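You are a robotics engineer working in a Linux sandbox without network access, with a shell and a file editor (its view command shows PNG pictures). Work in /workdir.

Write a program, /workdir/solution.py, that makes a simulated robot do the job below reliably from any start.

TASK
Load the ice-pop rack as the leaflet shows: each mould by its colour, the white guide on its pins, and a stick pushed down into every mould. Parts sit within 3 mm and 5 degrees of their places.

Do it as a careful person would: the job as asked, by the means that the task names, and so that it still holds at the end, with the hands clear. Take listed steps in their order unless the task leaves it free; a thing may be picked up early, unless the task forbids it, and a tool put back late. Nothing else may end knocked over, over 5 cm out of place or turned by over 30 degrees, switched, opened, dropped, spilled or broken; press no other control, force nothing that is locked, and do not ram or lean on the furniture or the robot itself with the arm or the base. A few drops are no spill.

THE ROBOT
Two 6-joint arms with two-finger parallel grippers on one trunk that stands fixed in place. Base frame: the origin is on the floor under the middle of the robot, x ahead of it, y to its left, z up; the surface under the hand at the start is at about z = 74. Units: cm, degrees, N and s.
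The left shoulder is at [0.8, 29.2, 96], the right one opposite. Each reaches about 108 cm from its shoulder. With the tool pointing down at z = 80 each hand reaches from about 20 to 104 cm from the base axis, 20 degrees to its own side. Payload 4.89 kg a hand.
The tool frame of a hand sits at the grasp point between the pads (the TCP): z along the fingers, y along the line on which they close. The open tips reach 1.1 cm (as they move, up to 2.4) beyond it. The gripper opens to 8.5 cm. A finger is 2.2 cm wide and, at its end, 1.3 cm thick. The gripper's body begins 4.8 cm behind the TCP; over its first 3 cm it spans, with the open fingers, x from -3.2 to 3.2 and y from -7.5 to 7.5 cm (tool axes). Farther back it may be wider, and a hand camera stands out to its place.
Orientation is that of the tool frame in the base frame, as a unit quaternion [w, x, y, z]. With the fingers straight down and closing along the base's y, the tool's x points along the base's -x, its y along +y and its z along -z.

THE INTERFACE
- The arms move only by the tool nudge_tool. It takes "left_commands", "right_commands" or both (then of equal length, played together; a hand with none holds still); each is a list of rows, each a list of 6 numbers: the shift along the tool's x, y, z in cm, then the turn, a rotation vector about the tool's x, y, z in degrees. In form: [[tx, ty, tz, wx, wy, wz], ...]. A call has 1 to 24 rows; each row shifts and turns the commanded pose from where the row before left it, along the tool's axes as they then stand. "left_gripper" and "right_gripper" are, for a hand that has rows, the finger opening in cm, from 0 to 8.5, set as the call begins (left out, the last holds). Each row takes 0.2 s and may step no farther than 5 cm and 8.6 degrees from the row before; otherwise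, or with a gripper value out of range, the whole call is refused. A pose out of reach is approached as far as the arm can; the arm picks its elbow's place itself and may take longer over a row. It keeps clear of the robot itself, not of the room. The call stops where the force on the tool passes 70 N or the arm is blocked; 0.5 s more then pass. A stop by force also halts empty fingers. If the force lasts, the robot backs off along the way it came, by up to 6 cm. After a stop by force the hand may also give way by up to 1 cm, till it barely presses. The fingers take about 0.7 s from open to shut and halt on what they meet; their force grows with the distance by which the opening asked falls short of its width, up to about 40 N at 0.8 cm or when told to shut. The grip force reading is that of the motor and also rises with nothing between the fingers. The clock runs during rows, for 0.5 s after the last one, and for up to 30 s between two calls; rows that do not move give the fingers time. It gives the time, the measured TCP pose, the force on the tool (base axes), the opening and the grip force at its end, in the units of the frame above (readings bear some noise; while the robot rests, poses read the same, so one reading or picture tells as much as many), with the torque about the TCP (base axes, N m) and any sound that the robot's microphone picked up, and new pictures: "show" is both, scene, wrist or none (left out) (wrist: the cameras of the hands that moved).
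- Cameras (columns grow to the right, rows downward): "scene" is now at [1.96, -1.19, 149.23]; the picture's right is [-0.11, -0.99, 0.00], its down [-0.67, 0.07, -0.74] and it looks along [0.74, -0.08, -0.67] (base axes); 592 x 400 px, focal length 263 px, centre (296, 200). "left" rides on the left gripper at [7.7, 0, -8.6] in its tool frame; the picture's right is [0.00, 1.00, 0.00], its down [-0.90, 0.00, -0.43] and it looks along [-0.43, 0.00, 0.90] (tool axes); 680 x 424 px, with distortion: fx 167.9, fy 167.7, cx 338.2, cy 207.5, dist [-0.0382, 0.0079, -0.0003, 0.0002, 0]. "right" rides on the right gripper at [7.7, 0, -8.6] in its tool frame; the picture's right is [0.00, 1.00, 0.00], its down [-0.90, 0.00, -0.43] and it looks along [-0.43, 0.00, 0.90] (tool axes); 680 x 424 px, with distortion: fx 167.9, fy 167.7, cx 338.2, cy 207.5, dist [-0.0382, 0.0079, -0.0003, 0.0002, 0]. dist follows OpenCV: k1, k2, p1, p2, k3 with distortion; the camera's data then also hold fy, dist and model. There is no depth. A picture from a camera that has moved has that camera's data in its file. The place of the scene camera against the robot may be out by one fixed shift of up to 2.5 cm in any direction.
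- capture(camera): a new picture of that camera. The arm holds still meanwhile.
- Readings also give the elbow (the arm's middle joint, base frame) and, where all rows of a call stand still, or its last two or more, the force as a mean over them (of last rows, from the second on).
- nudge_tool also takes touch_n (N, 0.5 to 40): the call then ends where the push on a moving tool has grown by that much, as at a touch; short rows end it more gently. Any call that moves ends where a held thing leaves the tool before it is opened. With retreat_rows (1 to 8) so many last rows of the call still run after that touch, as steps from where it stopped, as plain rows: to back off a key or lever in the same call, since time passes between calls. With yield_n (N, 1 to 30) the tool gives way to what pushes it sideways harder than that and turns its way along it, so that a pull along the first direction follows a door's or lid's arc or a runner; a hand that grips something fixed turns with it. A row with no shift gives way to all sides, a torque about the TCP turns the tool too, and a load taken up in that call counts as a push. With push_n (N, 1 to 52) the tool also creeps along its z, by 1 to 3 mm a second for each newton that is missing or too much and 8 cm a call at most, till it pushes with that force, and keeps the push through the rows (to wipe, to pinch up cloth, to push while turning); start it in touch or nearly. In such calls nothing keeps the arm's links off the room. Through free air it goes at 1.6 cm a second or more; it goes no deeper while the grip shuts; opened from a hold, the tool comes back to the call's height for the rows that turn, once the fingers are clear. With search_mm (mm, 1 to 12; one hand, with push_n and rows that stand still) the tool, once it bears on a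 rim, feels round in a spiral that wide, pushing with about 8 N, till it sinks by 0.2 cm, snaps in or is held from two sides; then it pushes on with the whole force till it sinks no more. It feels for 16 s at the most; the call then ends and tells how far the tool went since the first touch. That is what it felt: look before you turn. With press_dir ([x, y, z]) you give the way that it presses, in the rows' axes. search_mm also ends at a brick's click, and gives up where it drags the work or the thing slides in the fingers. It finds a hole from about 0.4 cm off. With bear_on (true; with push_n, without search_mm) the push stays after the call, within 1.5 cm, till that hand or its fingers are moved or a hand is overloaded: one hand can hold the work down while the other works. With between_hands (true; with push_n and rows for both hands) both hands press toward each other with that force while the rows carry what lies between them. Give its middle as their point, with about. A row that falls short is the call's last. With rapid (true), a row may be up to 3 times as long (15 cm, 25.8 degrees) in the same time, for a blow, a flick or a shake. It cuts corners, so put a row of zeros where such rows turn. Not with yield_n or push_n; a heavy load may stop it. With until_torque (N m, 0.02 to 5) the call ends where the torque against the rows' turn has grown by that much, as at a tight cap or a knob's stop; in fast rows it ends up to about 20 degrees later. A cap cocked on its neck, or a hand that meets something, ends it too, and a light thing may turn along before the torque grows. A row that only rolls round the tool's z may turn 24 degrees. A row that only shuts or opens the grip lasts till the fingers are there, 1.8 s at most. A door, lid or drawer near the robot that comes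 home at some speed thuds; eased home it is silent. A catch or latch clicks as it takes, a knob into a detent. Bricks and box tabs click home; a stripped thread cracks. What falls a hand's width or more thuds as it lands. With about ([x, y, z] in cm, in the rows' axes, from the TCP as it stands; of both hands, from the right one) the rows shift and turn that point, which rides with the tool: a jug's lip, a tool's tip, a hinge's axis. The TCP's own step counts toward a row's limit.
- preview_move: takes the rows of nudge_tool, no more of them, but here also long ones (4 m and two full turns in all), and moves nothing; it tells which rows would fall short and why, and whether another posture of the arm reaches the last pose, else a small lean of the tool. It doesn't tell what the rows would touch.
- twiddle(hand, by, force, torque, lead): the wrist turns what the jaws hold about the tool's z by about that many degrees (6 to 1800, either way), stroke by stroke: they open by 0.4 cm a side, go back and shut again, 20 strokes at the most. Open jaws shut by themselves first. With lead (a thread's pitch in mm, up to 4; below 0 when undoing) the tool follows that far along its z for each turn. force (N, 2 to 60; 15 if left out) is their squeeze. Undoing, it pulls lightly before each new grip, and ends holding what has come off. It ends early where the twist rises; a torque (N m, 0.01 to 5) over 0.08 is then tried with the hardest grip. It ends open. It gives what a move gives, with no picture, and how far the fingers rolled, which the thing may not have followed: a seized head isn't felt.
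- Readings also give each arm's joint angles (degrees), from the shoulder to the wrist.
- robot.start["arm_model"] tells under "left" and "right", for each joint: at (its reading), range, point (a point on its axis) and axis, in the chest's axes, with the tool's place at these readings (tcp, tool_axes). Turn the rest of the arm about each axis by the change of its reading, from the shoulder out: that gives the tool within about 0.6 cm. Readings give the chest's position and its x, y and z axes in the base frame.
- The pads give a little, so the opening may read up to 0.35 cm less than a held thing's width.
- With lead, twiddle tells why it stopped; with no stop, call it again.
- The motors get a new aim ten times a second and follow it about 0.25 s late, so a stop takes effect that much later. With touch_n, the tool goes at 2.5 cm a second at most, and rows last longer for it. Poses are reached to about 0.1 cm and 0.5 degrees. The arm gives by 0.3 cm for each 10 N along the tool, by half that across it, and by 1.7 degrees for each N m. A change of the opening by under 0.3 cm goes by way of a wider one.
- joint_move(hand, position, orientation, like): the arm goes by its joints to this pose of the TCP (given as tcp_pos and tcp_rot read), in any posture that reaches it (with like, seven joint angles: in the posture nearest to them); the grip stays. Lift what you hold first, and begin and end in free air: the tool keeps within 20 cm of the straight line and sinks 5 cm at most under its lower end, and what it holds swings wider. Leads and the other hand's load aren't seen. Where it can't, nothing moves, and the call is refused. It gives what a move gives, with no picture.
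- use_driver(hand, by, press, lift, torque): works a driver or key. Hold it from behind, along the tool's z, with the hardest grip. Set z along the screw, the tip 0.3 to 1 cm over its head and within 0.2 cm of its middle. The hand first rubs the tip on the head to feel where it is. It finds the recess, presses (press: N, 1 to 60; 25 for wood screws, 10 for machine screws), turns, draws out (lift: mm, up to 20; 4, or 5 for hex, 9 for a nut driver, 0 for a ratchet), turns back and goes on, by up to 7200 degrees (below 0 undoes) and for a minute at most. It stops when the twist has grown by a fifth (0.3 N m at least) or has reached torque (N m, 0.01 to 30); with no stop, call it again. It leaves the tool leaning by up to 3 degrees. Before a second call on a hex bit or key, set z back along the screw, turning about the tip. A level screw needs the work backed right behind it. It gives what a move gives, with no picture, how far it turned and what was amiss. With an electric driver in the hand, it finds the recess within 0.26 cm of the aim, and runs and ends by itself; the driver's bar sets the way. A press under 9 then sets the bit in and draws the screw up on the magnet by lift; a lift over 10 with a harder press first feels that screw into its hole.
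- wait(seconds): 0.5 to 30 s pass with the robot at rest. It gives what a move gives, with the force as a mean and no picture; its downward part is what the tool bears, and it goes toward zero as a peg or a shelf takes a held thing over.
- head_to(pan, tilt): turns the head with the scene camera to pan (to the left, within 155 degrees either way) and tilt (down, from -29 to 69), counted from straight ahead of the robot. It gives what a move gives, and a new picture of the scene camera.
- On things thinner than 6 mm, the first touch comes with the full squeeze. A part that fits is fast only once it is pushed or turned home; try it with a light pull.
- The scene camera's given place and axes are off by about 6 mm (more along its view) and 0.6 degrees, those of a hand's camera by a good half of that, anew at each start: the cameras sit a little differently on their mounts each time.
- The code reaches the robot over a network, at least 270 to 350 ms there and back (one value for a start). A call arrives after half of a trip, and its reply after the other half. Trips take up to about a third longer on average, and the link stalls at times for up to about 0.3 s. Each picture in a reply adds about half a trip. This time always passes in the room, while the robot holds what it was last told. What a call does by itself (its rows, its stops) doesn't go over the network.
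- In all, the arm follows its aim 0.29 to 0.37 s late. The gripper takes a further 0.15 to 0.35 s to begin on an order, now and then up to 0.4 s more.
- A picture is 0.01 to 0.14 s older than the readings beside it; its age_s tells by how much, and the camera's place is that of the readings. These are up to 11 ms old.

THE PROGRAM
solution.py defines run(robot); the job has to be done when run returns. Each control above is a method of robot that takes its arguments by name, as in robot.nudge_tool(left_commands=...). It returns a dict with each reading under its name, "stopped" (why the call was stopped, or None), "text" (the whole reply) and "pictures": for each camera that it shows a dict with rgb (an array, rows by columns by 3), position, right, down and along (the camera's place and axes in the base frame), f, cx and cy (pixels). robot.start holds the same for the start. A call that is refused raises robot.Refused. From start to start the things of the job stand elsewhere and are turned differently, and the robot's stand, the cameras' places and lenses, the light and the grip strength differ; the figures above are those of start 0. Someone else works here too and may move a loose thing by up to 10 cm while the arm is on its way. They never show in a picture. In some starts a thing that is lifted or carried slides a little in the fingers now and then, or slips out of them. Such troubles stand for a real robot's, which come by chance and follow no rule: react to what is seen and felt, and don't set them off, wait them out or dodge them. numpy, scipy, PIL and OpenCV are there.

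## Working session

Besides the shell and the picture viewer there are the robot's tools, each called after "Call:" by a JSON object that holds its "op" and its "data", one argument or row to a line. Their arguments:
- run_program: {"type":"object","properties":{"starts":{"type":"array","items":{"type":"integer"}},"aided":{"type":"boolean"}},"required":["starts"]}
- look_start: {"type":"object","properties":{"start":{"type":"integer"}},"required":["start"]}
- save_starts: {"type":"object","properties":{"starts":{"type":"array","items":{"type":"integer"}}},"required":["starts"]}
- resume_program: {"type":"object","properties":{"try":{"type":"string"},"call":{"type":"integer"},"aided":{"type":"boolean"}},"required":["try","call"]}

Start 0 reads:
time: 0.0
left_tcp_pos: [55.61, 7.19, 106.9]
left_tcp_rot: [0.0, 0.0, 1.0, 0.0]
left_contact_force: [-0.2, -0.4, 0.7]
left_wrist_torque: [0.01, 0.02, -0.01]
left_opening: 8.51
left_gripper_force: 0.1
left_joint angles: [22.3, 14.1, 0.0, 84.8, 99.0, 90.0, 22.3]
left_elbow: [15.38, 37.35, 137.28]
right_tcp_pos: [64.55, -47.44, 101.41]
right_tcp_rot: [0.0, 0.0, 1.0, 0.0]
right_contact_force: [-0.1, 1.3, -0.2]
right_wrist_torque: [0.01, 0.02, 0.03]
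right_opening: 8.52
right_gripper_force: 0.0
right_joint angles: [-18.5, 13.4, 0.0, 94.1, 107.5, 90.0, -18.5]
right_elbow: [15.78, -44.39, 137.22]
chest position: [-0.02, 0.02, 95.99]
chest axes: [[1.0, 0.0004, 0.0], [-0.0004, 1.0, 0.0], [0.0, 0.0, 1.0]]
head pan, tilt: [-6.4, 42.2]
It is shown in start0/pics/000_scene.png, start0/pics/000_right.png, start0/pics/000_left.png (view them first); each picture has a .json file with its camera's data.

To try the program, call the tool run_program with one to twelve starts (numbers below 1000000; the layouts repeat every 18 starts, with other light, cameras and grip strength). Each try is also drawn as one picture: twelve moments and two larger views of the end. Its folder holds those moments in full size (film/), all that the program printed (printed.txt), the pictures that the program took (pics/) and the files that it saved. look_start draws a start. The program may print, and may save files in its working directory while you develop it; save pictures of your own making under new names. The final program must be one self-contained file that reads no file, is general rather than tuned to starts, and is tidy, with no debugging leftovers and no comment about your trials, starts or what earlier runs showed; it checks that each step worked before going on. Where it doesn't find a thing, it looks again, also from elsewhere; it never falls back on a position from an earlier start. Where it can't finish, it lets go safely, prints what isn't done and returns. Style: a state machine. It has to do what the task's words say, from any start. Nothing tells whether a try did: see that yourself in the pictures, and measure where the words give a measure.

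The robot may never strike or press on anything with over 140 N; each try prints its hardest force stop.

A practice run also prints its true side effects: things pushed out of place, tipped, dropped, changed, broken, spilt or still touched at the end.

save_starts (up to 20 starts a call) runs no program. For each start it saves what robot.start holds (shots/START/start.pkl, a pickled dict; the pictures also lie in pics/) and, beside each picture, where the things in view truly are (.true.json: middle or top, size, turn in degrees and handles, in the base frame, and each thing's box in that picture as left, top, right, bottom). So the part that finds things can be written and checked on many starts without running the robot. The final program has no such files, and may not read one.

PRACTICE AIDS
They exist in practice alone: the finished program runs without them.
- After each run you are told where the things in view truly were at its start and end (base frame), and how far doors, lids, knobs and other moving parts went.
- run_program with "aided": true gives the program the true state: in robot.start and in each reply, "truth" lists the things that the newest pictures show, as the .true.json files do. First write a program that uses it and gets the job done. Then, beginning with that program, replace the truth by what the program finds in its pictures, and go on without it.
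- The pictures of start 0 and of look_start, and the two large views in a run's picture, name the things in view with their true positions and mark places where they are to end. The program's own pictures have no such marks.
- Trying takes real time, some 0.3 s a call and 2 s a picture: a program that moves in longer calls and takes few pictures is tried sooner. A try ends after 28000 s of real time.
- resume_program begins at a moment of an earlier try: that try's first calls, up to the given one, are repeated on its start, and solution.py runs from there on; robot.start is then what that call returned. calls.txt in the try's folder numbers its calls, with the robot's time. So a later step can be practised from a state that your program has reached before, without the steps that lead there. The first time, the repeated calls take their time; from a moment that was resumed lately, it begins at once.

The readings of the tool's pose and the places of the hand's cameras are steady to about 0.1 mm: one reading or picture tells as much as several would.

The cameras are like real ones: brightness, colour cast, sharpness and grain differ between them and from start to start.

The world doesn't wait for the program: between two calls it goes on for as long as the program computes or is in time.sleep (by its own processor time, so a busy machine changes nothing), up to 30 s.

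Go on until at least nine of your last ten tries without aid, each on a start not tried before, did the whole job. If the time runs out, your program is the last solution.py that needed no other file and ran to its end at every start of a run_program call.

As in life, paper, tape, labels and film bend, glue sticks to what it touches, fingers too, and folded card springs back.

```bash
cd /workdir; ls -laR . | head -50; cat start0/pics/*.json; nproc; python3 -V
```

```text
.:
total 16
drwxr-xr-x  4 agent agent 4096 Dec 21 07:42 .
drwxr-xr-x 22 root  root  4096 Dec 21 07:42 ..
drwxr-xr-x  2 agent agent 4096 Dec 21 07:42 pics
drwxr-xr-x  3 agent agent 4096 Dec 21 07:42 start0

./pics:
total 8
drwxr-xr-x 2 agent agent 4096 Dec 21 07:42 .
drwxr-xr-x 4 agent agent 4096 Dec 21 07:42 ..

./start0:
total 12
drwxr-xr-x 3 agent agent 4096 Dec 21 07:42 .
drwxr-xr-x 4 agent agent 4096 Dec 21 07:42 ..
drwxr-xr-x 2 agent agent 4096 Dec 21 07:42 pics

./start0/pics:
total 1036
drwxr-xr-x 2 agent agent   4096 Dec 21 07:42 .
drwxr-xr-x 3 agent agent   4096 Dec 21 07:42 ..
-rw-r--r-- 1 agent agent    268 Jan  1  1970 000_left.json
-rw-r--r-- 1 agent agent 367813 Jan  1  1970 000_left.png
-rw-r--r-- 1 agent agent    271 Jan  1  1970 000_right.json
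-rw-r--r-- 1 agent agent 348288 Jan  1  1970 000_right.png
-rw-r--r-- 1 agent agent    196 Jan  1  1970 000_scene.json
-rw-r--r-- 1 agent agent 317802 Jan  1  1970 000_scene.png
{"position": [47.9, 7.2, 115.5], "right": [-0.0009, 1.0, -0.0007], "down": [0.903, 0.0011, 0.4295], "along": [0.4295, -0.0002, -0.903], "f": 167.9, "cx": 338.2, "cy": 207.5, "fy": 167.7, "dist": [-0.0382, 0.0079, -0.0003, 0.0002, 0], "model": "radial", "age_s": 0.038}{"position": [56.91, -47.52, 109.97], "right": [-0.0004, 1.0, -0.0], "down": [0.9027, 0.0004, 0.4302], "along": [0.4302, 0.0002, -0.9027], "f": 167.9, "cx": 338.2, "cy": 207.5, "fy": 167.7, "dist": [-0.0382, 0.0079, -0.0003, 0.0002, 0], "model": "radial", "age_s": 0.044}{"position": [1.96, -1.19, 149.23], "right": [-0.1111, -0.9938, 0.0], "down": [-0.6675, 0.0746, -0.7409], "along": [0.7363, -0.0823, -0.6717], "f": 262.6, "cx": 296.0, "cy": 200.0, "age_s": 0.027}2
Python 3.13.15
```

View /workdir/start0/pics/000_scene.png

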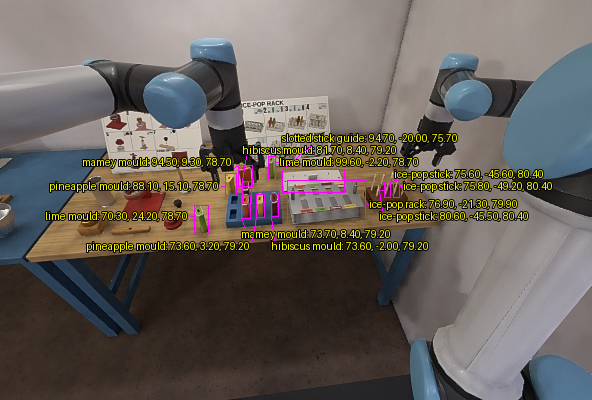

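View /workdir/start0/pics/000_left.png

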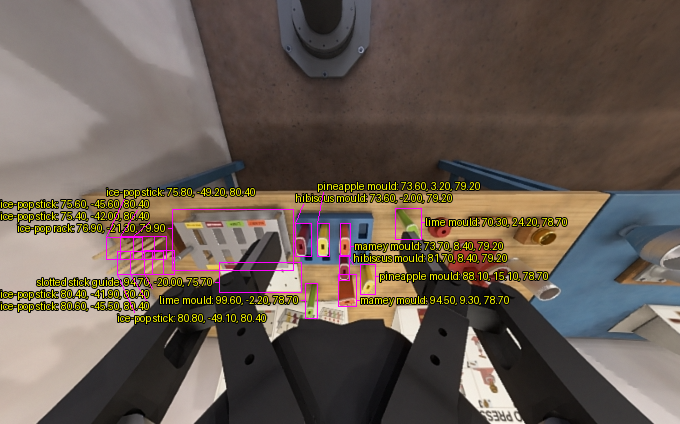

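View /workdir/start0/pics/000_right.png

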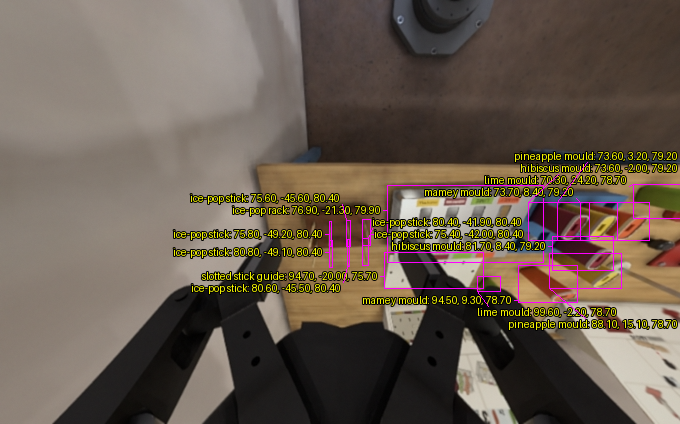

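Call:
{"op": "save_starts", "data": {
  "starts": [0,1,2,3,4,5,6,7,8,9,10,11,12,13,14,15,16,17]
}}

```text
shots/0: start.pkl, pics/000_scene.true.json, pics/000_right.true.json, pics/000_left.true.json
shots/1: start.pkl, pics/000_scene.true.json, pics/000_right.true.json, pics/000_left.true.json
shots/2: start.pkl, pics/000_scene.true.json, pics/000_right.true.json, pics/000_left.true.json
shots/3: start.pkl, pics/000_scene.true.json, pics/000_right.true.json, pics/000_left.true.json
shots/4: start.pkl, pics/000_scene.true.json, pics/000_right.true.json, pics/000_left.true.json
shots/5: start.pkl, pics/000_scene.true.json, pics/000_right.true.json, pics/000_left.true.json
shots/6: start.pkl, pics/000_scene.true.json, pics/000_right.true.json, pics/000_left.true.json
shots/7: start.pkl, pics/000_scene.true.json, pics/000_right.true.json, pics/000_left.true.json
shots/8: start.pkl, pics/000_scene.true.json, pics/000_right.true.json, pics/000_left.true.json
shots/9: start.pkl, pics/000_scene.true.json, pics/000_right.true.json, pics/000_left.true.json
shots/10: start.pkl, pics/000_scene.true.json, pics/000_right.true.json, pics/000_left.true.json
shots/11: start.pkl, pics/000_scene.true.json, pics/000_right.true.json, pics/000_left.true.json
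shots/12: start.pkl, pics/000_scene.true.json, pics/000_right.true.json, pics/000_left.true.json
shots/13: start.pkl, pics/000_scene.true.json, pics/000_right.true.json, pics/000_left.true.json
shots/14: start.pkl, pics/000_scene.true.json, pics/000_right.true.json, pics/000_left.true.json
shots/15: start.pkl, pics/000_scene.true.json, pics/000_right.true.json, pics/000_left.true.json
shots/16: start.pkl, pics/000_scene.true.json, pics/000_right.true.json, pics/000_left.true.json
shots/17: start.pkl, pics/000_scene.true.json, pics/000_right.true.json, pics/000_left.true.json
```

Call:
{"op": "look_start", "data": {
  "start": 1
}}

```text
time: 0.0
left_tcp_pos: [54.78, 11.91, 100.5]
left_tcp_rot: [0.0, 0.0, 1.0, 0.0]
left_contact_force: [-0.5, 0.5, 0.5]
left_wrist_torque: [0.04, 0.01, 0.0]
left_opening: 8.52
left_gripper_force: 0.0
left_joint angles: [18.2, 11.8, 0.0, 97.4, 109.2, 90.0, 18.2]
left_elbow: [14.18, 38.53, 137.61]
right_tcp_pos: [52.83, -47.08, 110.55]
right_tcp_rot: [0.0, 0.0, 1.0, 0.0]
right_contact_force: [0.2, 0.0, 0.0]
right_wrist_torque: [-0.04, 0.03, 0.01]
right_opening: 8.51
right_gripper_force: 0.0
right_joint angles: [-22.8, -5.3, 0.0, 100.5, 95.2, 90.0, -22.7]
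right_elbow: [2.82, -39.88, 138.16]
chest position: [0.0, -0.0, 96.0]
chest axes: [[1.0, 0.0004, 0.0], [-0.0004, 1.0, 0.0], [0.0, 0.0, 1.0]]
head pan, tilt: [-4.4, 43.1]
pictures: runs/002_start1/pics/000_scene.png, runs/002_start1/pics/000_right.png, runs/002_start1/pics/000_left.png
```

```bash
cd /workdir; ls shots/0 shots/0/pics; cat shots/0/pics/000_scene.true.json; python3 -c "
import pickle
d=pickle.load(open('shots/0/start.pkl','rb'))
for k,v in d.items():
    if k=='pictures':
        for c,p in v.items(): print(c,{a:(b if a!='rgb' else b.shape) for a,b in p.items()})
    else: print(k,v)
"; pip list 2>/dev/null
```

```text
shots/0:
pics
start.pkl

shots/0/pics:
000_left.json
000_left.png
000_left.true.json
000_right.json
000_right.png
000_right.true.json
000_scene.json
000_scene.png
000_scene.true.json
{"time_s": 0.0, "things": [{"name": "ice-pop rack", "centre": [76.9, -21.3, 79.9], "size": [27.0, 16.0, 11.8], "yaw": -88.0, "tilt": 0, "foot_top_z": [74.0, 85.8], "box": [287, 180, 365, 225]}, {"name": "mamey mould", "centre": [94.5, 9.3, 78.7], "size": [2.4, 5.2, 9.5], "yaw": 17.0, "tilt": 0, "foot_top_z": [74.0, 83.5], "box": [238, 165, 252, 186]}, {"name": "mamey mould", "centre": [73.7, 8.4, 79.2], "size": [2.4, 5.2, 9.5], "yaw": -90.0, "tilt": 0, "foot_top_z": [74.5, 84.0], "box": [241, 195, 250, 218]}, {"name": "lime mould", "centre": [99.6, -2.2, 78.7], "size": [2.4, 5.2, 9.5], "yaw": 76.0, "tilt": 0, "foot_top_z": [74.0, 83.5], "box": [268, 156, 275, 179]}, {"name": "lime mould", "centre": [70.3, 24.2, 78.7], "size": [2.4, 5.2, 9.5], "yaw": -65.0, "tilt": 0, "foot_top_z": [74.0, 83.5], "box": [194, 205, 208, 233]}, {"name": "hibiscus mould", "centre": [81.7, 8.4, 79.2], "size": [2.4, 5.2, 9.5], "yaw": -90.0, "tilt": 0, "foot_top_z": [74.5, 84.0], "box":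 [242, 181, 251, 203]}, {"name": "hibiscus mould", "centre": [73.6, -2.0, 79.2], "size": [2.4, 5.2, 9.5], "yaw": -90.0, "tilt": 0, "foot_top_z": [74.5, 84.0], "box": [271, 193, 278, 216]}, {"name": "pineapple mould", "centre": [88.1, 15.1, 78.7], "size": [2.4, 5.2, 9.5], "yaw": -105.0, "tilt": 0, "foot_top_z": [74.0, 83.5], "box": [225, 173, 236, 195]}, {"name": "pineapple mould", "centre": [73.6, 3.2, 79.2], "size": [2.4, 5.2, 9.5], "yaw": -90.0, "tilt": 0, "foot_top_z": [74.5, 84.0], "box": [256, 194, 264, 217]}, {"name": "slotted stick guide", "centre": [94.7, -20.0, 75.7], "size": [26.8, 13.2, 3.4], "yaw": -90.0, "tilt": 0, "foot_top_z": [74.0, 77.4], "box": [282, 169, 344, 192]}, {"name": "ice-pop stick", "centre": [75.4, -42.0, 80.4], "size": [0.2, 1.0, 11.4], "yaw": -87.0, "tilt": 1, "foot_top_z": [74.7, 86.1]}, {"name": "ice-pop stick", "centre": [80.4, -41.9, 80.4], "size": [0.2, 1.0, 11.4], "yaw": -87.0, "tilt": 1, "foot_top_z": [74.7, 86.1]}, {"name": "ice-pop stick", "centre": [75.6, -45.6, 80.4], "size": [0.2, 1.0, 11.4], "yaw": -87.0, "tilt": 1, "foot_top_z": [74.7, 86.1], "box": [384, 181, 390, 197]}, {"name": "ice-pop stick", "centre": [80.6, -45.5, 80.4], "size": [0.2, 1.0, 11.4], "yaw": -87.0, "tilt": 1, "foot_top_z": [74.7, 86.1], "box": [379, 173, 385, 190]}, {"name": "ice-pop stick", "centre": [75.8, -49.2, 80.4], "size": [0.2, 1.0, 11.4], "yaw": -87.0, "tilt": 1, "foot_top_z": [74.7, 86.1], "box": [393, 180, 399, 197]}, {"name": "ice-pop stick", "centre": [80.8, -49.1, 80.4], "size": [0.2, 1.0, 11.4], "yaw": -87.0, "tilt": 1, "foot_top_z": [74.7, 86.1]}]}stopped None
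text time: 0.0
left_tcp_pos: [55.61, 7.19, 106.9]
left_tcp_rot: [0.0, 0.0, 1.0, 0.0]
left_contact_force: [-0.2, -0.4, 0.7]
left_wrist_torque: [0.01, 0.02, -0.01]
left_opening: 8.51
left_gripper_force: 0.1
left_joint angles: [22.3, 14.1, 0.0, 84.8, 99.0, 90.0, 22.3]
left_elbow: [15.38, 37.35, 137.28]
right_tcp_pos: [64.55, -47.44, 101.41]
right_tcp_rot: [0.0, 0.0, 1.0, 0.0]
right_contact_force: [-0.1, 1.3, -0.2]
right_wrist_torque: [0.01, 0.02, 0.03]
right_opening: 8.52
right_gripper_force: 0.0
right_joint angles: [-18.5, 13.4, 0.0, 94.1, 107.5, 90.0, -18.5]
right_elbow: [15.78, -44.39, 137.22]
chest position: [-0.02, 0.02, 95.99]
chest axes: [[1.0, 0.0004, 0.0], [-0.0004, 1.0, 0.0], [0.0, 0.0, 1.0]]
head pan, tilt: [-6.4, 42.2]
time 0.0
left_tcp_pos [55.61, 7.19, 106.9]
left_tcp_rot [0.0, 0.0, 1.0, 0.0]
left_contact_force [-0.2, -0.4, 0.7]
left_wrist_torque [0.01, 0.02, -0.01]
left_opening 8.51
left_gripper_force 0.1
left_joint angles [22.3, 14.1, 0.0, 84.8, 99.0, 90.0, 22.3]
left_elbow [15.38, 37.35, 137.28]
right_tcp_pos [64.55, -47.44, 101.41]
right_tcp_rot [0.0, 0.0, 1.0, 0.0]
right_contact_force [-0.1, 1.3, -0.2]
right_wrist_torque [0.01, 0.02, 0.03]
right_opening 8.52
right_gripper_force 0.0
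right_joint angles [-18.5, 13.4, 0.0, 94.1, 107.5, 90.0, -18.5]
right_elbow [15.78, -44.39, 137.22]
chest position [-0.02, 0.02, 95.99]
chest axes [[1.0, 0.0004, 0.0], [-0.0004, 1.0, 0.0], [0.0, 0.0, 1.0]]
head pan, tilt [-6.4, 42.2]
scene {'position': array([  1.96,  -1.19, 149.23]), 'right': array([-0.1111, -0.9938,  0.    ]), 'down': array([-0.6675,  0.0746, -0.7409]), 'along': array([ 0.7363, -0.0823, -0.6717]), 'f': 262.6, 'cx': 296.0, 'cy': 200.0, 'age_s': 0.027, 'rgb': (400, 592, 3)}
right {'position': array([ 56.91, -47.52, 109.97]), 'right': array([-4.e-04,  1.e+00, -0.e+00]), 'down': array([9.027e-01, 4.000e-04, 4.302e-01]), 'along': array([ 4.302e-01,  2.000e-04, -9.027e-01]), 'f': 167.9, 'cx': 338.2, 'cy': 207.5, 'fy': 167.7, 'dist': array([-0.0382,  0.0079, -0.0003,  0.0002,  0.    ]), 'model': 'radial', 'age_s': 0.044, 'rgb': (424, 680, 3)}
left {'position': array([ 47.9,   7.2, 115.5]), 'right': array([-9.e-04,  1.e+00, -7.e-04]), 'down': array([0.903 , 0.0011, 0.4295]), 'along': array([ 4.295e-01, -2.000e-04, -9.030e-01]), 'f': 167.9, 'cx': 338.2, 'cy': 207.5, 'fy': 167.7, 'dist': array([-0.0382,  0.0079, -0.0003,  0.0002,  0.    ]), 'model': 'radial', 'age_s': 0.038, 'rgb': (424, 680, 3)}
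arm_model {'left': {'at': [22.3, 14.12, 0.0, 84.84, 98.96, 89.99, 22.33], 'range': [[-170.0, 170.0], [-95.0, 112.0], [0.0, 0.0], [2.0, 164.0], [-66.0, 273.0], [-170.0, 170.0], [-175.0, 175.0]], 'point': [[6.0, 42.0, 0.0], [0.76, 29.23, 0.0], [0.76, 29.23, 0.0], [15.33, 37.42, 41.22], [51.15, 22.72, 35.11], [46.33, 10.97, 35.11], [55.58, 7.17, 25.11]], 'axis': [[0.0, 0.0, -1.0], [0.3795, 0.9252, 0.0], [0.0, 0.0, 0.0], [0.3795, 0.9252, 0.0], [-0.3795, -0.9252, 0.0], [0.9252, -0.3795, 0.0], [0.0001, 0.0002, 1.0]], 'slides': [False, False, False, False, False, False, False], 'tcp': [55.58, 7.17, 10.91], 'tool_axes': [[-1.0, -0.0004, 0.0001], [-0.0004, 1.0, -0.0002], [-0.0001, -0.0002, -1.0]]}, 'right': {'at': [-18.53, 13.36, 0.0, 94.07, 107.46, 89.97, -18.51], 'range': [[-170.0, 170.0], [-95.0, 112.0], [0.0, 0.0], [2.0, 164.0], [-66.0, 273.0], [-170.0, 170.0], [-175.0, 175.0]], 'point': [[6.0, -42.0, 0.0], [10.39, -28.92, 0.0], [10.39, -28.92, 0.0], [15.53, -44.46, 41.35], [51.0, -56.34, 29.61], [55.03, -44.3, 29.61], [64.52, -47.47, 19.61]], 'axis': [[0.0, 0.0, 1.0], [0.3177, 0.9482, 0.0], [0.0, 0.0, 0.0], [0.3177, 0.9482, 0.0], [-0.3177, -0.9482, 0.0], [-0.9482, 0.3177, -0.0005], [0.0006, 0.0003, -1.0]], 'slides': [False, False, False, False, False, False, False], 'tcp': [64.53, -47.47, 5.41], 'tool_axes': [[-1.0, 0.0004, -0.0006], [0.0004, 1.0, 0.0003], [0.0006, 0.0003, -1.0]]}}
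```

View /workdir/runs/002_start1/pics/000_scene.png

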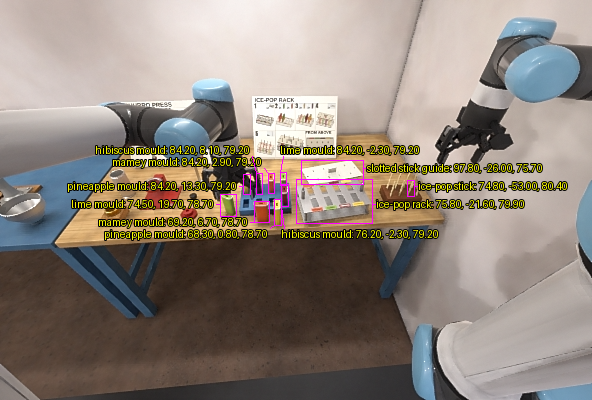

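```bash
cd /workdir; cat > lt.py <<'E'
import json,glob,sys,pickle
for s in range(18):
    th={}
    for c in ['scene','left','right']:
        for t in json.load(open(f'shots/{s}/pics/000_{c}.true.json'))['things']:
            th[(t['name'],tuple(t['centre']))]=t
    d=pickle.load(open(f'shots/{s}/start.pkl','rb'))
    print('START',s,d['left_tcp_pos'],d['right_tcp_pos'],d['head pan, tilt'],d['chest position'])
    ns=0
    for k,t in sorted(th.items()):
        if 'pop stick' in t['name']:
            ns+=1
            print('  st',t['centre'][:2],t['yaw'],end='')
    print(' n',ns)
    for k,t in sorted(th.items()):
        if 'pop stick' in t['name']: continue
        print('   ',t['name'][:9],t['centre'],t['yaw'],t['size'] if 'mould' not in t['name'] else '',end=';')
    print()
E
python3 lt.py
python3 -c "
from PIL import Image
im=Image.open('shots/1/pics/000_scene.png').crop((200,80,440,240)).resize((1440,960),Image.BICUBIC); im.save('/tmp/a.png')"
```

```text
START 0 [55.61, 7.19, 106.9] [64.55, -47.44, 101.41] [-6.4, 42.2] [-0.02, 0.02, 95.99]
  st [75.4, -42.0] -87.0  st [75.6, -45.6] -87.0  st [75.8, -49.2] -87.0  st [80.4, -41.9] -87.0  st [80.6, -45.5] -87.0  st [80.8, -49.1] -87.0 n 6
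    hibiscus  [73.6, -2.0, 79.2] -90.0 ;    hibiscus  [81.7, 8.4, 79.2] -90.0 ;    ice-pop r [76.9, -21.3, 79.9] -88.0 [27.0, 16.0, 11.8];    lime moul [70.3, 24.2, 78.7] -65.0 ;    lime moul [99.6, -2.2, 78.7] 76.0 ;    mamey mou [73.7, 8.4, 79.2] -90.0 ;    mamey mou [94.5, 9.3, 78.7] 17.0 ;    pineapple [73.6, 3.2, 79.2] -90.0 ;    pineapple [88.1, 15.1, 78.7] -105.0 ;    slotted s [94.7, -20.0, 75.7] -90.0 [26.8, 13.2, 3.4];
START 1 [54.78, 11.91, 100.5] [52.83, -47.08, 110.55] [-4.4, 43.1] [0.0, -0.0, 96.0]
  st [74.8, -53.0] -93.0  st [75.0, -49.4] -93.0  st [75.2, -45.8] -93.0  st [79.8, -53.4] -93.0  st [80.0, -49.8] -93.0  st [80.1, -46.2] -93.0 n 6
    hibiscus  [76.2, -2.3, 79.2] -90.0 ;    hibiscus  [84.2, 8.1, 79.2] -90.0 ;    ice-pop r [75.8, -21.6, 79.9] -84.0 [27.0, 16.0, 11.8];    lime moul [74.5, 19.7, 78.7] -36.0 ;    lime moul [84.2, -2.3, 79.2] -90.0 ;    mamey mou [69.2, 6.7, 78.7] -4.0 ;    mamey mou [84.2, 2.9, 79.2] -90.0 ;    pineapple [68.3, 0.8, 78.7] -90.0 ;    pineapple [84.2, 13.3, 79.2] -90.0 ;    slotted s [97.8, -26.0, 75.7] -78.0 [26.8, 13.2, 3.4];
START 2 [54.64, 12.46, 102.79] [57.27, -37.77, 102.96] [3.5, 36.0] [-0.0, 0.0, 96.01]
  st [78.2, -36.4] -85.0  st [78.5, -40.0] -85.0  st [78.9, -43.5] -85.0  st [83.2, -36.2] -85.0  st [83.5, -39.7] -85.0  st [83.9, -43.3] -85.0 n 6
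    hibiscus  [75.1, 2.4, 79.2] -95.0 ;    hibiscus  [83.9, 12.2, 79.2] -95.0 ;    ice-pop r [76.4, -18.7, 79.9] -91.0 [27.0, 16.0, 11.8];    lime moul [82.8, 26.3, 78.7] 107.0 ;    lime moul [83.1, 1.8, 79.2] -95.0 ;    mamey mou [65.9, 13.2, 78.7] -29.0 ;    mamey mou [83.5, 7.0, 79.2] -95.0 ;    pineapple [75.5, 7.6, 79.2] -95.0 ;    pineapple [84.3, 17.3, 79.2] -95.0 ;    slotted s [96.8, -25.1, 75.7] -93.0 [26.8, 13.2, 3.4];
START 3 [60.74, 16.7, 107.92] [62.54, -34.24, 102.48] [-2.6, 41.6] [0.0, 0.01, 96.0]
  st [78.2, -41.5] -101.0  st [78.8, -38.0] -101.0  st [79.5, -34.4] -101.0  st [83.0, -42.7] -101.0  st [83.7, -39.1] -101.0  st [84.4, -35.6] -101.0 n 6
    hibiscus  [72.5, 6.5, 78.7] -106.0 ;    hibiscus  [89.2, 18.1, 79.2] -90.0 ;    ice-pop r [82.9, -12.9, 79.9] -98.0 [27.0, 16.0, 11.8];    lime moul [80.8, 33.0, 78.7] 170.0 ;    lime moul [89.2, 7.7, 79.2] -90.0 ;    mamey mou [71.7, 16.4, 78.7] -41.0 ;    mamey mou [89.2, 12.9, 79.2] -90.0 ;    pineapple [81.2, 12.9, 79.2] -90.0 ;    pineapple [89.2, 23.3, 79.2] -90.0 ;    slotted s [102.7, -2.1, 75.7] -93.0 [26.8, 13.2, 3.4];
START 4 [62.52, 16.03, 108.75] [69.47, -34.69, 99.84] [-3.3, 42.0] [-0.0, 0.01, 95.99]
  st [77.2, -37.3] -60.0  st [79.0, -40.4] -60.0  st [80.8, -43.6] -60.0  st [81.7, -35.0] -60.0  st [83.5, -38.1] -60.0  st [85.3, -41.3] -60.0 n 6
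    hibiscus  [75.7, 7.3, 79.2] -93.0 ;    hibiscus  [84.2, 17.3, 79.2] -93.0 ;    ice-pop r [75.5, -13.2, 79.9] -89.0 [27.0, 16.0, 11.8];    lime moul [74.0, 33.2, 78.7] -161.0 ;    lime moul [96.1, 9.2, 78.7] 28.0 ;    mamey mou [76.2, 17.7, 79.2] -93.0 ;    mamey mou [83.9, 12.1, 79.2] -93.0 ;    pineapple [75.9, 12.5, 79.2] -93.0 ;    pineapple [96.8, 18.2, 78.7] -43.0 ;    slotted s [95.1, -11.8, 75.7] 98.0 [26.8, 13.2, 3.4];
START 5 [64.43, 20.68, 106.39] [64.42, -36.53, 108.42] [-0.5, 43.2] [0.01, 0.02, 96.01]
  st [77.8, -36.5] -91.0  st [77.8, -32.9] -91.0  st [77.9, -29.3] -91.0  st [82.8, -36.8] -91.0  st [82.8, -33.2] -91.0  st [82.9, -29.6] -91.0 n 6
    hibiscus  [71.5, 7.3, 79.2] -96.0 ;    hibiscus  [80.5, 16.8, 79.2] -96.0 ;    ice-pop r [70.8, -11.9, 79.9] -94.0 [27.0, 16.0, 11.8];    lime moul [73.3, 27.8, 78.7] 170.0 ;    lime moul [79.5, 6.5, 79.2] -96.0 ;    mamey mou [72.6, 17.6, 79.2] -96.0 ;    mamey mou [80.0, 11.7, 79.2] -96.0 ;    pineapple [64.5, 11.2, 78.7] -38.0 ;    pineapple [88.8, 22.5, 78.7] -96.0 ;    slotted s [89.1, -12.0, 75.7] -89.0 [26.8, 13.2, 3.4];
START 6 [54.98, 10.88, 106.38] [49.4, -36.12, 104.83] [-9.2, 44.9] [0.01, -0.0, 96.02]
  st [77.0, -38.5] -80.0  st [77.7, -42.0] -80.0  st [78.3, -45.6] -80.0  st [82.0, -37.8] -80.0  st [82.6, -41.4] -80.0  st [83.3, -44.9] -80.0 n 6
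    hibiscus  [71.2, 2.7, 79.2] -90.0 ;    hibiscus  [79.2, 13.1, 79.2] -90.0 ;    ice-pop r [71.1, -17.5, 79.9] -83.0 [27.0, 16.0, 11.8];    lime moul [77.3, 25.7, 78.7] 103.0 ;    lime moul [79.2, 2.7, 79.2] -90.0 ;    mamey mou [63.6, 16.2, 78.7] -169.0 ;    mamey mou [79.2, 7.9, 79.2] -90.0 ;    pineapple [62.4, 5.9, 78.7] -57.0 ;    pineapple [79.2, 18.3, 79.2] -90.0 ;    slotted s [93.1, -14.3, 75.7] -88.0 [26.8, 13.2, 3.4];
START 7 [60.19, 19.08, 105.94] [53.26, -33.55, 107.93] [-0.3, 45.5] [-0.01, -0.01, 96.0]
  st [71.0, -37.0] -96.0  st [71.4, -33.4] -96.0  st [71.8, -29.8] -96.0  st [75.9, -37.7] -96.0  st [76.3, -34.2] -96.0  st [76.7, -30.6] -96.0 n 6
    hibiscus  [63.3, 5.6, 79.2] -92.0 ;    hibiscus  [71.6, 15.8, 79.2] -92.0 ;    ice-pop r [64.7, -12.5, 79.9] -90.0 [27.0, 16.0, 11.8];    lime moul [64.1, 34.1, 78.7] -57.0 ;    lime moul [71.3, 5.4, 79.2] -92.0 ;    mamey mou [63.6, 16.0, 79.2] -92.0 ;    mamey mou [81.4, 10.2, 78.7] 170.0 ;    pineapple [63.4, 10.8, 79.2] -92.0 ;    pineapple [88.8, 26.5, 78.7] 120.0 ;    slotted s [85.8, -10.3, 75.7] -93.0 [26.8, 13.2, 3.4];
START 8 [55.2, 9.66, 102.55] [59.45, -42.54, 108.15] [-8.4, 44.4] [-0.02, 0.02, 95.99]
  st [73.5, -39.8] -80.0  st [74.1, -43.4] -80.0  st [74.8, -46.9] -80.0  st [78.5, -39.2] -80.0  st [79.1, -42.7] -80.0  st [79.7, -46.3] -80.0 n 6
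    hibiscus  [71.2, -2.3, 79.2] -90.0 ;    hibiscus  [79.2, 8.1, 79.2] -90.0 ;    ice-pop r [71.7, -20.8, 79.9] -90.0 [27.0, 16.0, 11.8];    lime moul [63.3, 15.0, 78.7] -7.0 ;    lime moul [90.7, -4.5, 78.7] -138.0 ;    mamey mou [71.2, 8.1, 79.2] -90.0 ;    mamey mou [79.2, 2.9, 79.2] -90.0 ;    pineapple [71.2, 2.9, 79.2] -90.0 ;    pineapple [79.6, 24.4, 78.7] -126.0 ;    slotted s [90.0, -22.0, 75.7] -90.0 [26.8, 13.2, 3.4];
START 9 [47.15, 5.27, 110.56] [66.57, -45.12, 99.8] [-6.1, 46.4] [-0.01, -0.0, 96.0]
  st [73.8, -37.6] -87.0  st [73.9, -41.2] -87.0  st [74.1, -44.8] -87.0  st [78.8, -37.6] -87.0  st [78.9, -41.2] -87.0  st [79.1, -44.8] -87.0 n 6
    hibiscus  [66.2, 2.7, 79.2] -90.0 ;    hibiscus  [74.2, 13.1, 79.2] -90.0 ;    ice-pop r [65.6, -18.6, 79.9] -92.0 [27.0, 16.0, 11.8];    lime moul [57.9, 20.4, 78.7] -14.0 ;    lime moul [84.2, 6.9, 78.7] -38.0 ;    mamey mou [66.2, 13.1, 79.2] -90.0 ;    mamey mou [91.2, 9.2, 78.7] -143.0 ;    pineapple [63.5, 31.2, 78.7] 100.0 ;    pineapple [66.2, 7.9, 79.2] -90.0 ;    slotted s [83.4, -14.9, 75.7] -92.0 [26.8, 13.2, 3.4];
START 10 [55.85, 4.88, 107.15] [54.78, -45.41, 110.69] [-12.6, 41.8] [-0.0, -0.01, 96.0]
  st [86.1, -53.8] -111.0  st [87.4, -50.4] -111.0  st [88.7, -47.0] -111.0  st [90.7, -55.8] -111.0  st [92.0, -52.4] -111.0  st [93.2, -49.0] -111.0 n 6
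    hibiscus  [81.2, -7.3, 79.2] -90.0 ;    hibiscus  [89.2, 3.1, 79.2] -90.0 ;    ice-pop r [81.4, -27.6, 79.9] -91.0 [27.0, 16.0, 11.8];    lime moul [81.2, 8.3, 79.2] -90.0 ;    lime moul [99.5, -11.0, 78.7] -93.0 ;    mamey mou [73.4, -1.5, 78.7] -148.0 ;    mamey mou [89.2, -2.1, 79.2] -90.0 ;    pineapple [81.2, -2.1, 79.2] -90.0 ;    pineapple [88.1, 17.1, 78.7] 4.0 ;    slotted s [104.0, -28.6, 75.7] -93.0 [26.8, 13.2, 3.4];
START 11 [55.97, 2.88, 106.98] [54.74, -42.58, 108.0] [-7.3, 43.1] [0.0, 0.01, 96.0]
  st [89.8, -55.0] -99.0  st [90.4, -51.4] -99.0  st [91.0, -47.9] -99.0  st [91.6, -44.3] -99.0  st [94.8, -55.8] -99.0  st [95.3, -52.5] -99.0 n 6
    hibiscus  [68.7, -8.3, 78.7] 139.0 ;    hibiscus  [85.8, 1.8, 79.2] -92.0 ;    ice-pop r [77.4, -28.9, 79.9] -90.0 [27.0, 16.0, 11.8];    lime moul [69.9, 14.3, 78.7] 139.0 ;    lime moul [85.4, -8.6, 79.2] -92.0 ;    mamey mou [69.1, -1.1, 78.7] 113.0 ;    mamey mou [85.6, -3.4, 79.2] -92.0 ;    pineapple [77.6, -3.1, 79.2] -92.0 ;    pineapple [79.3, 14.7, 78.7] -109.0 ;    slotted s [94.4, -26.2, 75.7] -90.0 [26.8, 13.2, 3.4];
START 12 [63.28, -0.61, 101.13] [24.4, -60.95, 101.64] [-15.1, 47.5] [0.01, 0.01, 95.99]
  st [60.0, -55.1] -100.0  st [60.7, -51.6] -100.0  st [61.3, -48.0] -100.0  st [64.9, -56.3] -100.0  st [65.6, -52.7] -100.0  st [66.2, -49.2] -100.0 n 6
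    hibiscus  [57.6, -7.4, 78.7] -70.0 ;    hibiscus  [74.2, 3.1, 79.2] -90.0 ;    ice-pop r [67.5, -26.2, 79.9] -89.0 [27.0, 16.0, 11.8];    lime moul [57.6, 9.6, 78.7] 123.0 ;    lime moul [74.2, -7.3, 79.2] -90.0 ;    mamey mou [57.1, 1.7, 78.7] 19.0 ;    mamey mou [74.2, -2.1, 79.2] -90.0 ;    pineapple [66.2, -2.1, 79.2] -90.0 ;    pineapple [80.0, 16.2, 78.7] 17.0 ;    slotted s [85.0, -27.0, 75.7] -90.0 [26.8, 13.2, 3.4];
START 13 [54.9, 11.38, 100.51] [48.78, -36.11, 101.44] [-13.1, 46.8] [-0.01, -0.01, 96.02]
  st [62.9, -45.4] -73.0  st [64.0, -48.9] -73.0  st [65.1, -52.3] -73.0  st [67.8, -44.2] -73.0  st [68.9, -47.6] -73.0  st [69.9, -51.0] -73.0 n 6
    hibiscus  [57.8, -2.6, 78.7] -80.0 ;    hibiscus  [76.2, 7.9, 79.2] -91.0 ;    ice-pop r [66.3, -21.1, 79.9] -96.0 [27.0, 16.0, 11.8];    lime moul [63.5, 24.8, 78.7] -117.0 ;    lime moul [76.0, -2.5, 79.2] -91.0 ;    mamey mou [68.2, 8.0, 79.2] -91.0 ;    mamey mou [76.1, 2.7, 79.2] -91.0 ;    pineapple [68.1, 2.8, 79.2] -91.0 ;    pineapple [84.1, 19.7, 78.7] 95.0 ;    slotted s [86.8, -26.4, 75.7] -95.0 [26.8, 13.2, 3.4];
START 14 [55.61, 6.8, 106.41] [60.02, -34.3, 109.7] [-7.1, 40.7] [-0.01, 0.01, 95.98]
  st [82.8, -41.9] -53.0  st [84.9, -44.8] -53.0  st [86.9, -39.1] -53.0  st [87.1, -47.6] -53.0  st [89.1, -42.0] -53.0  st [91.2, -44.8] -53.0 n 6
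    hibiscus  [87.0, 2.1, 79.2] -94.0 ;    hibiscus  [95.7, 11.8, 79.2] -94.0 ;    ice-pop r [86.4, -17.5, 79.9] -94.0 [27.0, 16.0, 11.8];    lime moul [78.2, 17.8, 78.7] -102.0 ;    lime moul [95.0, 1.5, 79.2] -94.0 ;    mamey mou [87.8, 12.4, 79.2] -94.0 ;    mamey mou [95.4, 6.6, 79.2] -94.0 ;    pineapple [78.0, 11.7, 78.7] -134.0 ;    pineapple [86.4, 27.1, 78.7] -116.0 ;    slotted s [105.0, -18.1, 75.7] -87.0 [26.8, 13.2, 3.4];
START 15 [55.51, 7.64, 106.34] [48.18, -28.63, 106.62] [-6.4, 45.3] [-0.02, -0.0, 95.99]
  st [63.9, -35.5] -82.0  st [64.4, -39.1] -82.0  st [64.9, -42.6] -82.0  st [68.9, -35.0] -82.0  st [69.4, -38.6] -82.0  st [69.9, -42.1] -82.0 n 6
    hibiscus  [75.1, 6.2, 79.2] -97.0 ;    hibiscus  [84.3, 15.6, 79.2] -97.0 ;    ice-pop r [73.0, -13.6, 79.9] -93.0 [27.0, 16.0, 11.8];    lime moul [68.1, 33.1, 78.7] -43.0 ;    lime moul [83.0, 5.3, 79.2] -97.0 ;    mamey mou [62.8, 19.2, 78.7] 167.0 ;    mamey mou [83.6, 10.4, 79.2] -97.0 ;    pineapple [66.7, 8.8, 78.7] -29.0 ;    pineapple [76.5, 34.7, 78.7] -124.0 ;    slotted s [91.4, -15.4, 75.7] 84.0 [26.8, 13.2, 3.4];
START 16 [60.62, 12.41, 106.09] [47.4, -29.91, 100.39] [-3.3, 42.3] [0.01, -0.02, 96.0]
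  st [79.7, -29.4] -89.0  st [79.8, -33.0] -89.0  st [79.9, -36.6] -89.0  st [84.7, -29.6] -89.0  st [84.8, -33.2] -89.0  st [84.9, -36.8] -89.0 n 6
    hibiscus  [68.3, 8.2, 78.7] -161.0 ;    hibiscus  [85.0, 17.6, 79.2] -90.0 ;    ice-pop r [76.5, -12.2, 79.9] -88.0 [27.0, 16.0, 11.8];    lime moul [80.1, 31.4, 78.7] -139.0 ;    lime moul [84.9, 7.2, 79.2] -90.0 ;    mamey mou [77.0, 17.6, 79.2] -90.0 ;    mamey mou [84.9, 12.4, 79.2] -90.0 ;    pineapple [69.0, 15.0, 78.7] 89.0 ;    pineapple [94.8, 20.5, 78.7] -12.0 ;    slotted s [95.0, -12.0, 75.7] -90.0 [26.8, 13.2, 3.4];
START 17 [61.23, 13.96, 107.78] [53.26, -29.08, 109.37] [-4.8, 43.4] [0.0, -0.01, 95.98]
  st [77.8, -31.1] -85.0  st [78.1, -34.7] -85.0  st [78.4, -38.2] -85.0  st [82.8, -30.9] -85.0  st [83.1, -34.4] -85.0  st [83.4, -38.0] -85.0 n 6
    hibiscus  [68.7, 6.2, 78.7] 139.0 ;    hibiscus  [86.8, 17.6, 79.2] -89.0 ;    ice-pop r [77.3, -12.6, 79.9] -95.0 [27.0, 16.0, 11.8];    lime moul [70.1, 24.3, 78.7] -54.0 ;    lime moul [87.0, 7.2, 79.2] -89.0 ;    mamey mou [78.8, 17.4, 79.2] -89.0 ;    mamey mou [86.9, 12.4, 79.2] -89.0 ;    pineapple [78.9, 12.2, 79.2] -89.0 ;    pineapple [94.6, 31.9, 78.7] 130.0 ;    slotted s [95.0, -13.7, 75.7] -92.0 [26.8, 13.2, 3.4];
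```

View /tmp/a.png

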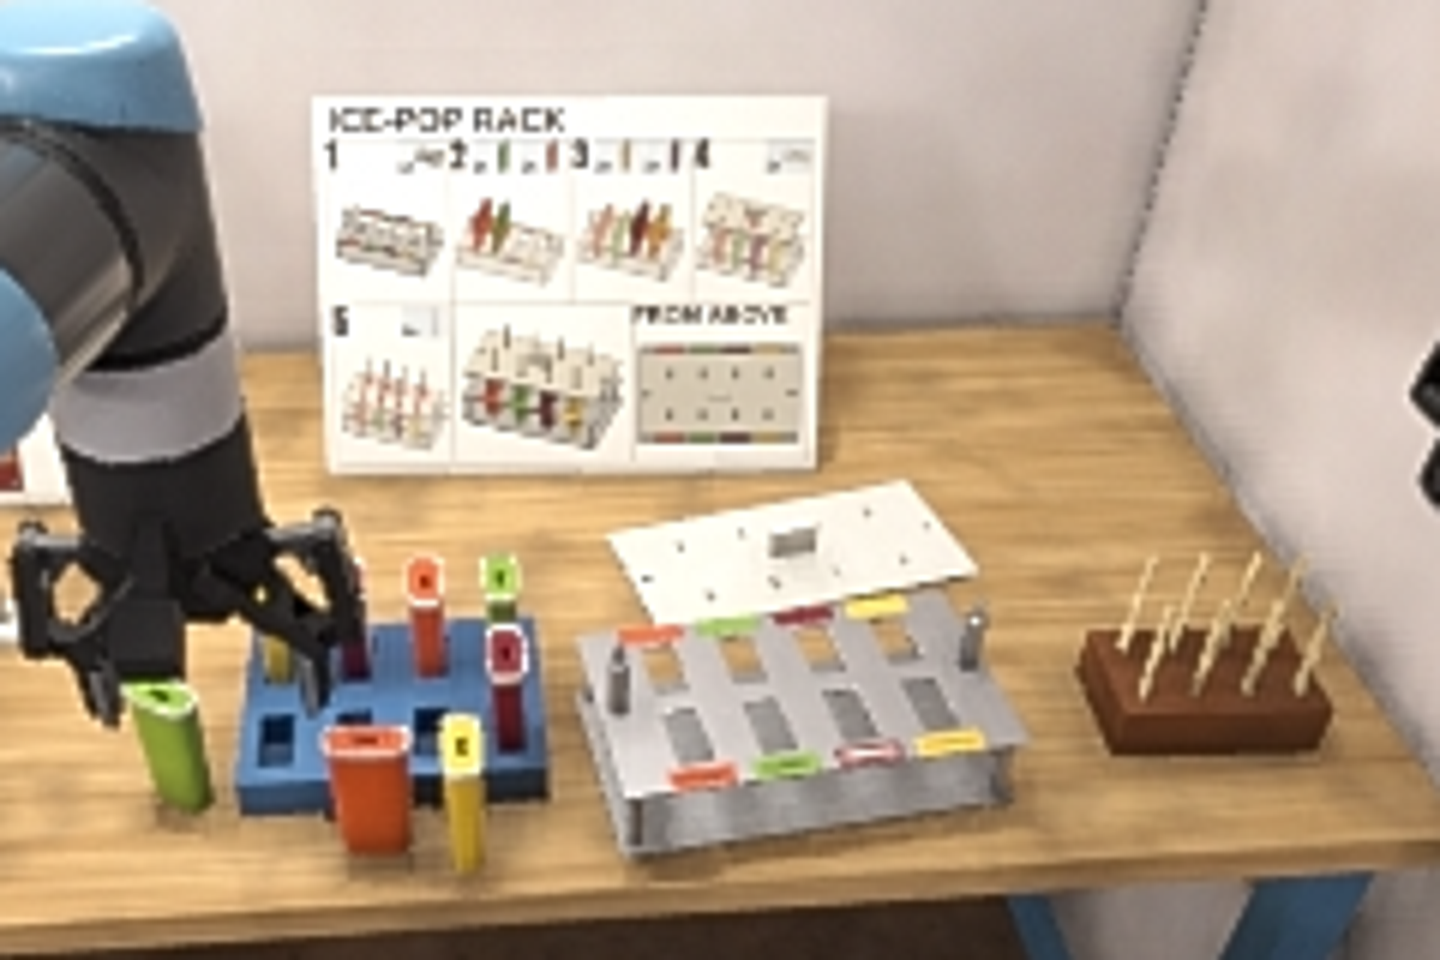

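```bash
cd /workdir; python3 -c "
from PIL import Image
for part in range(2):
  W=Image.new('RGB',(3*660,3*480))
  for i in range(9):
    s=part*9+i
    im=Image.open(f'shots/{s}/pics/000_scene.png').crop((200,80,420,240)).resize((660,480),Image.BICUBIC); W.paste(im,((i%3)*660,(i//3)*480))
  W.save(f'/tmp/a{part}.png')"
```

```text
(no output)
```

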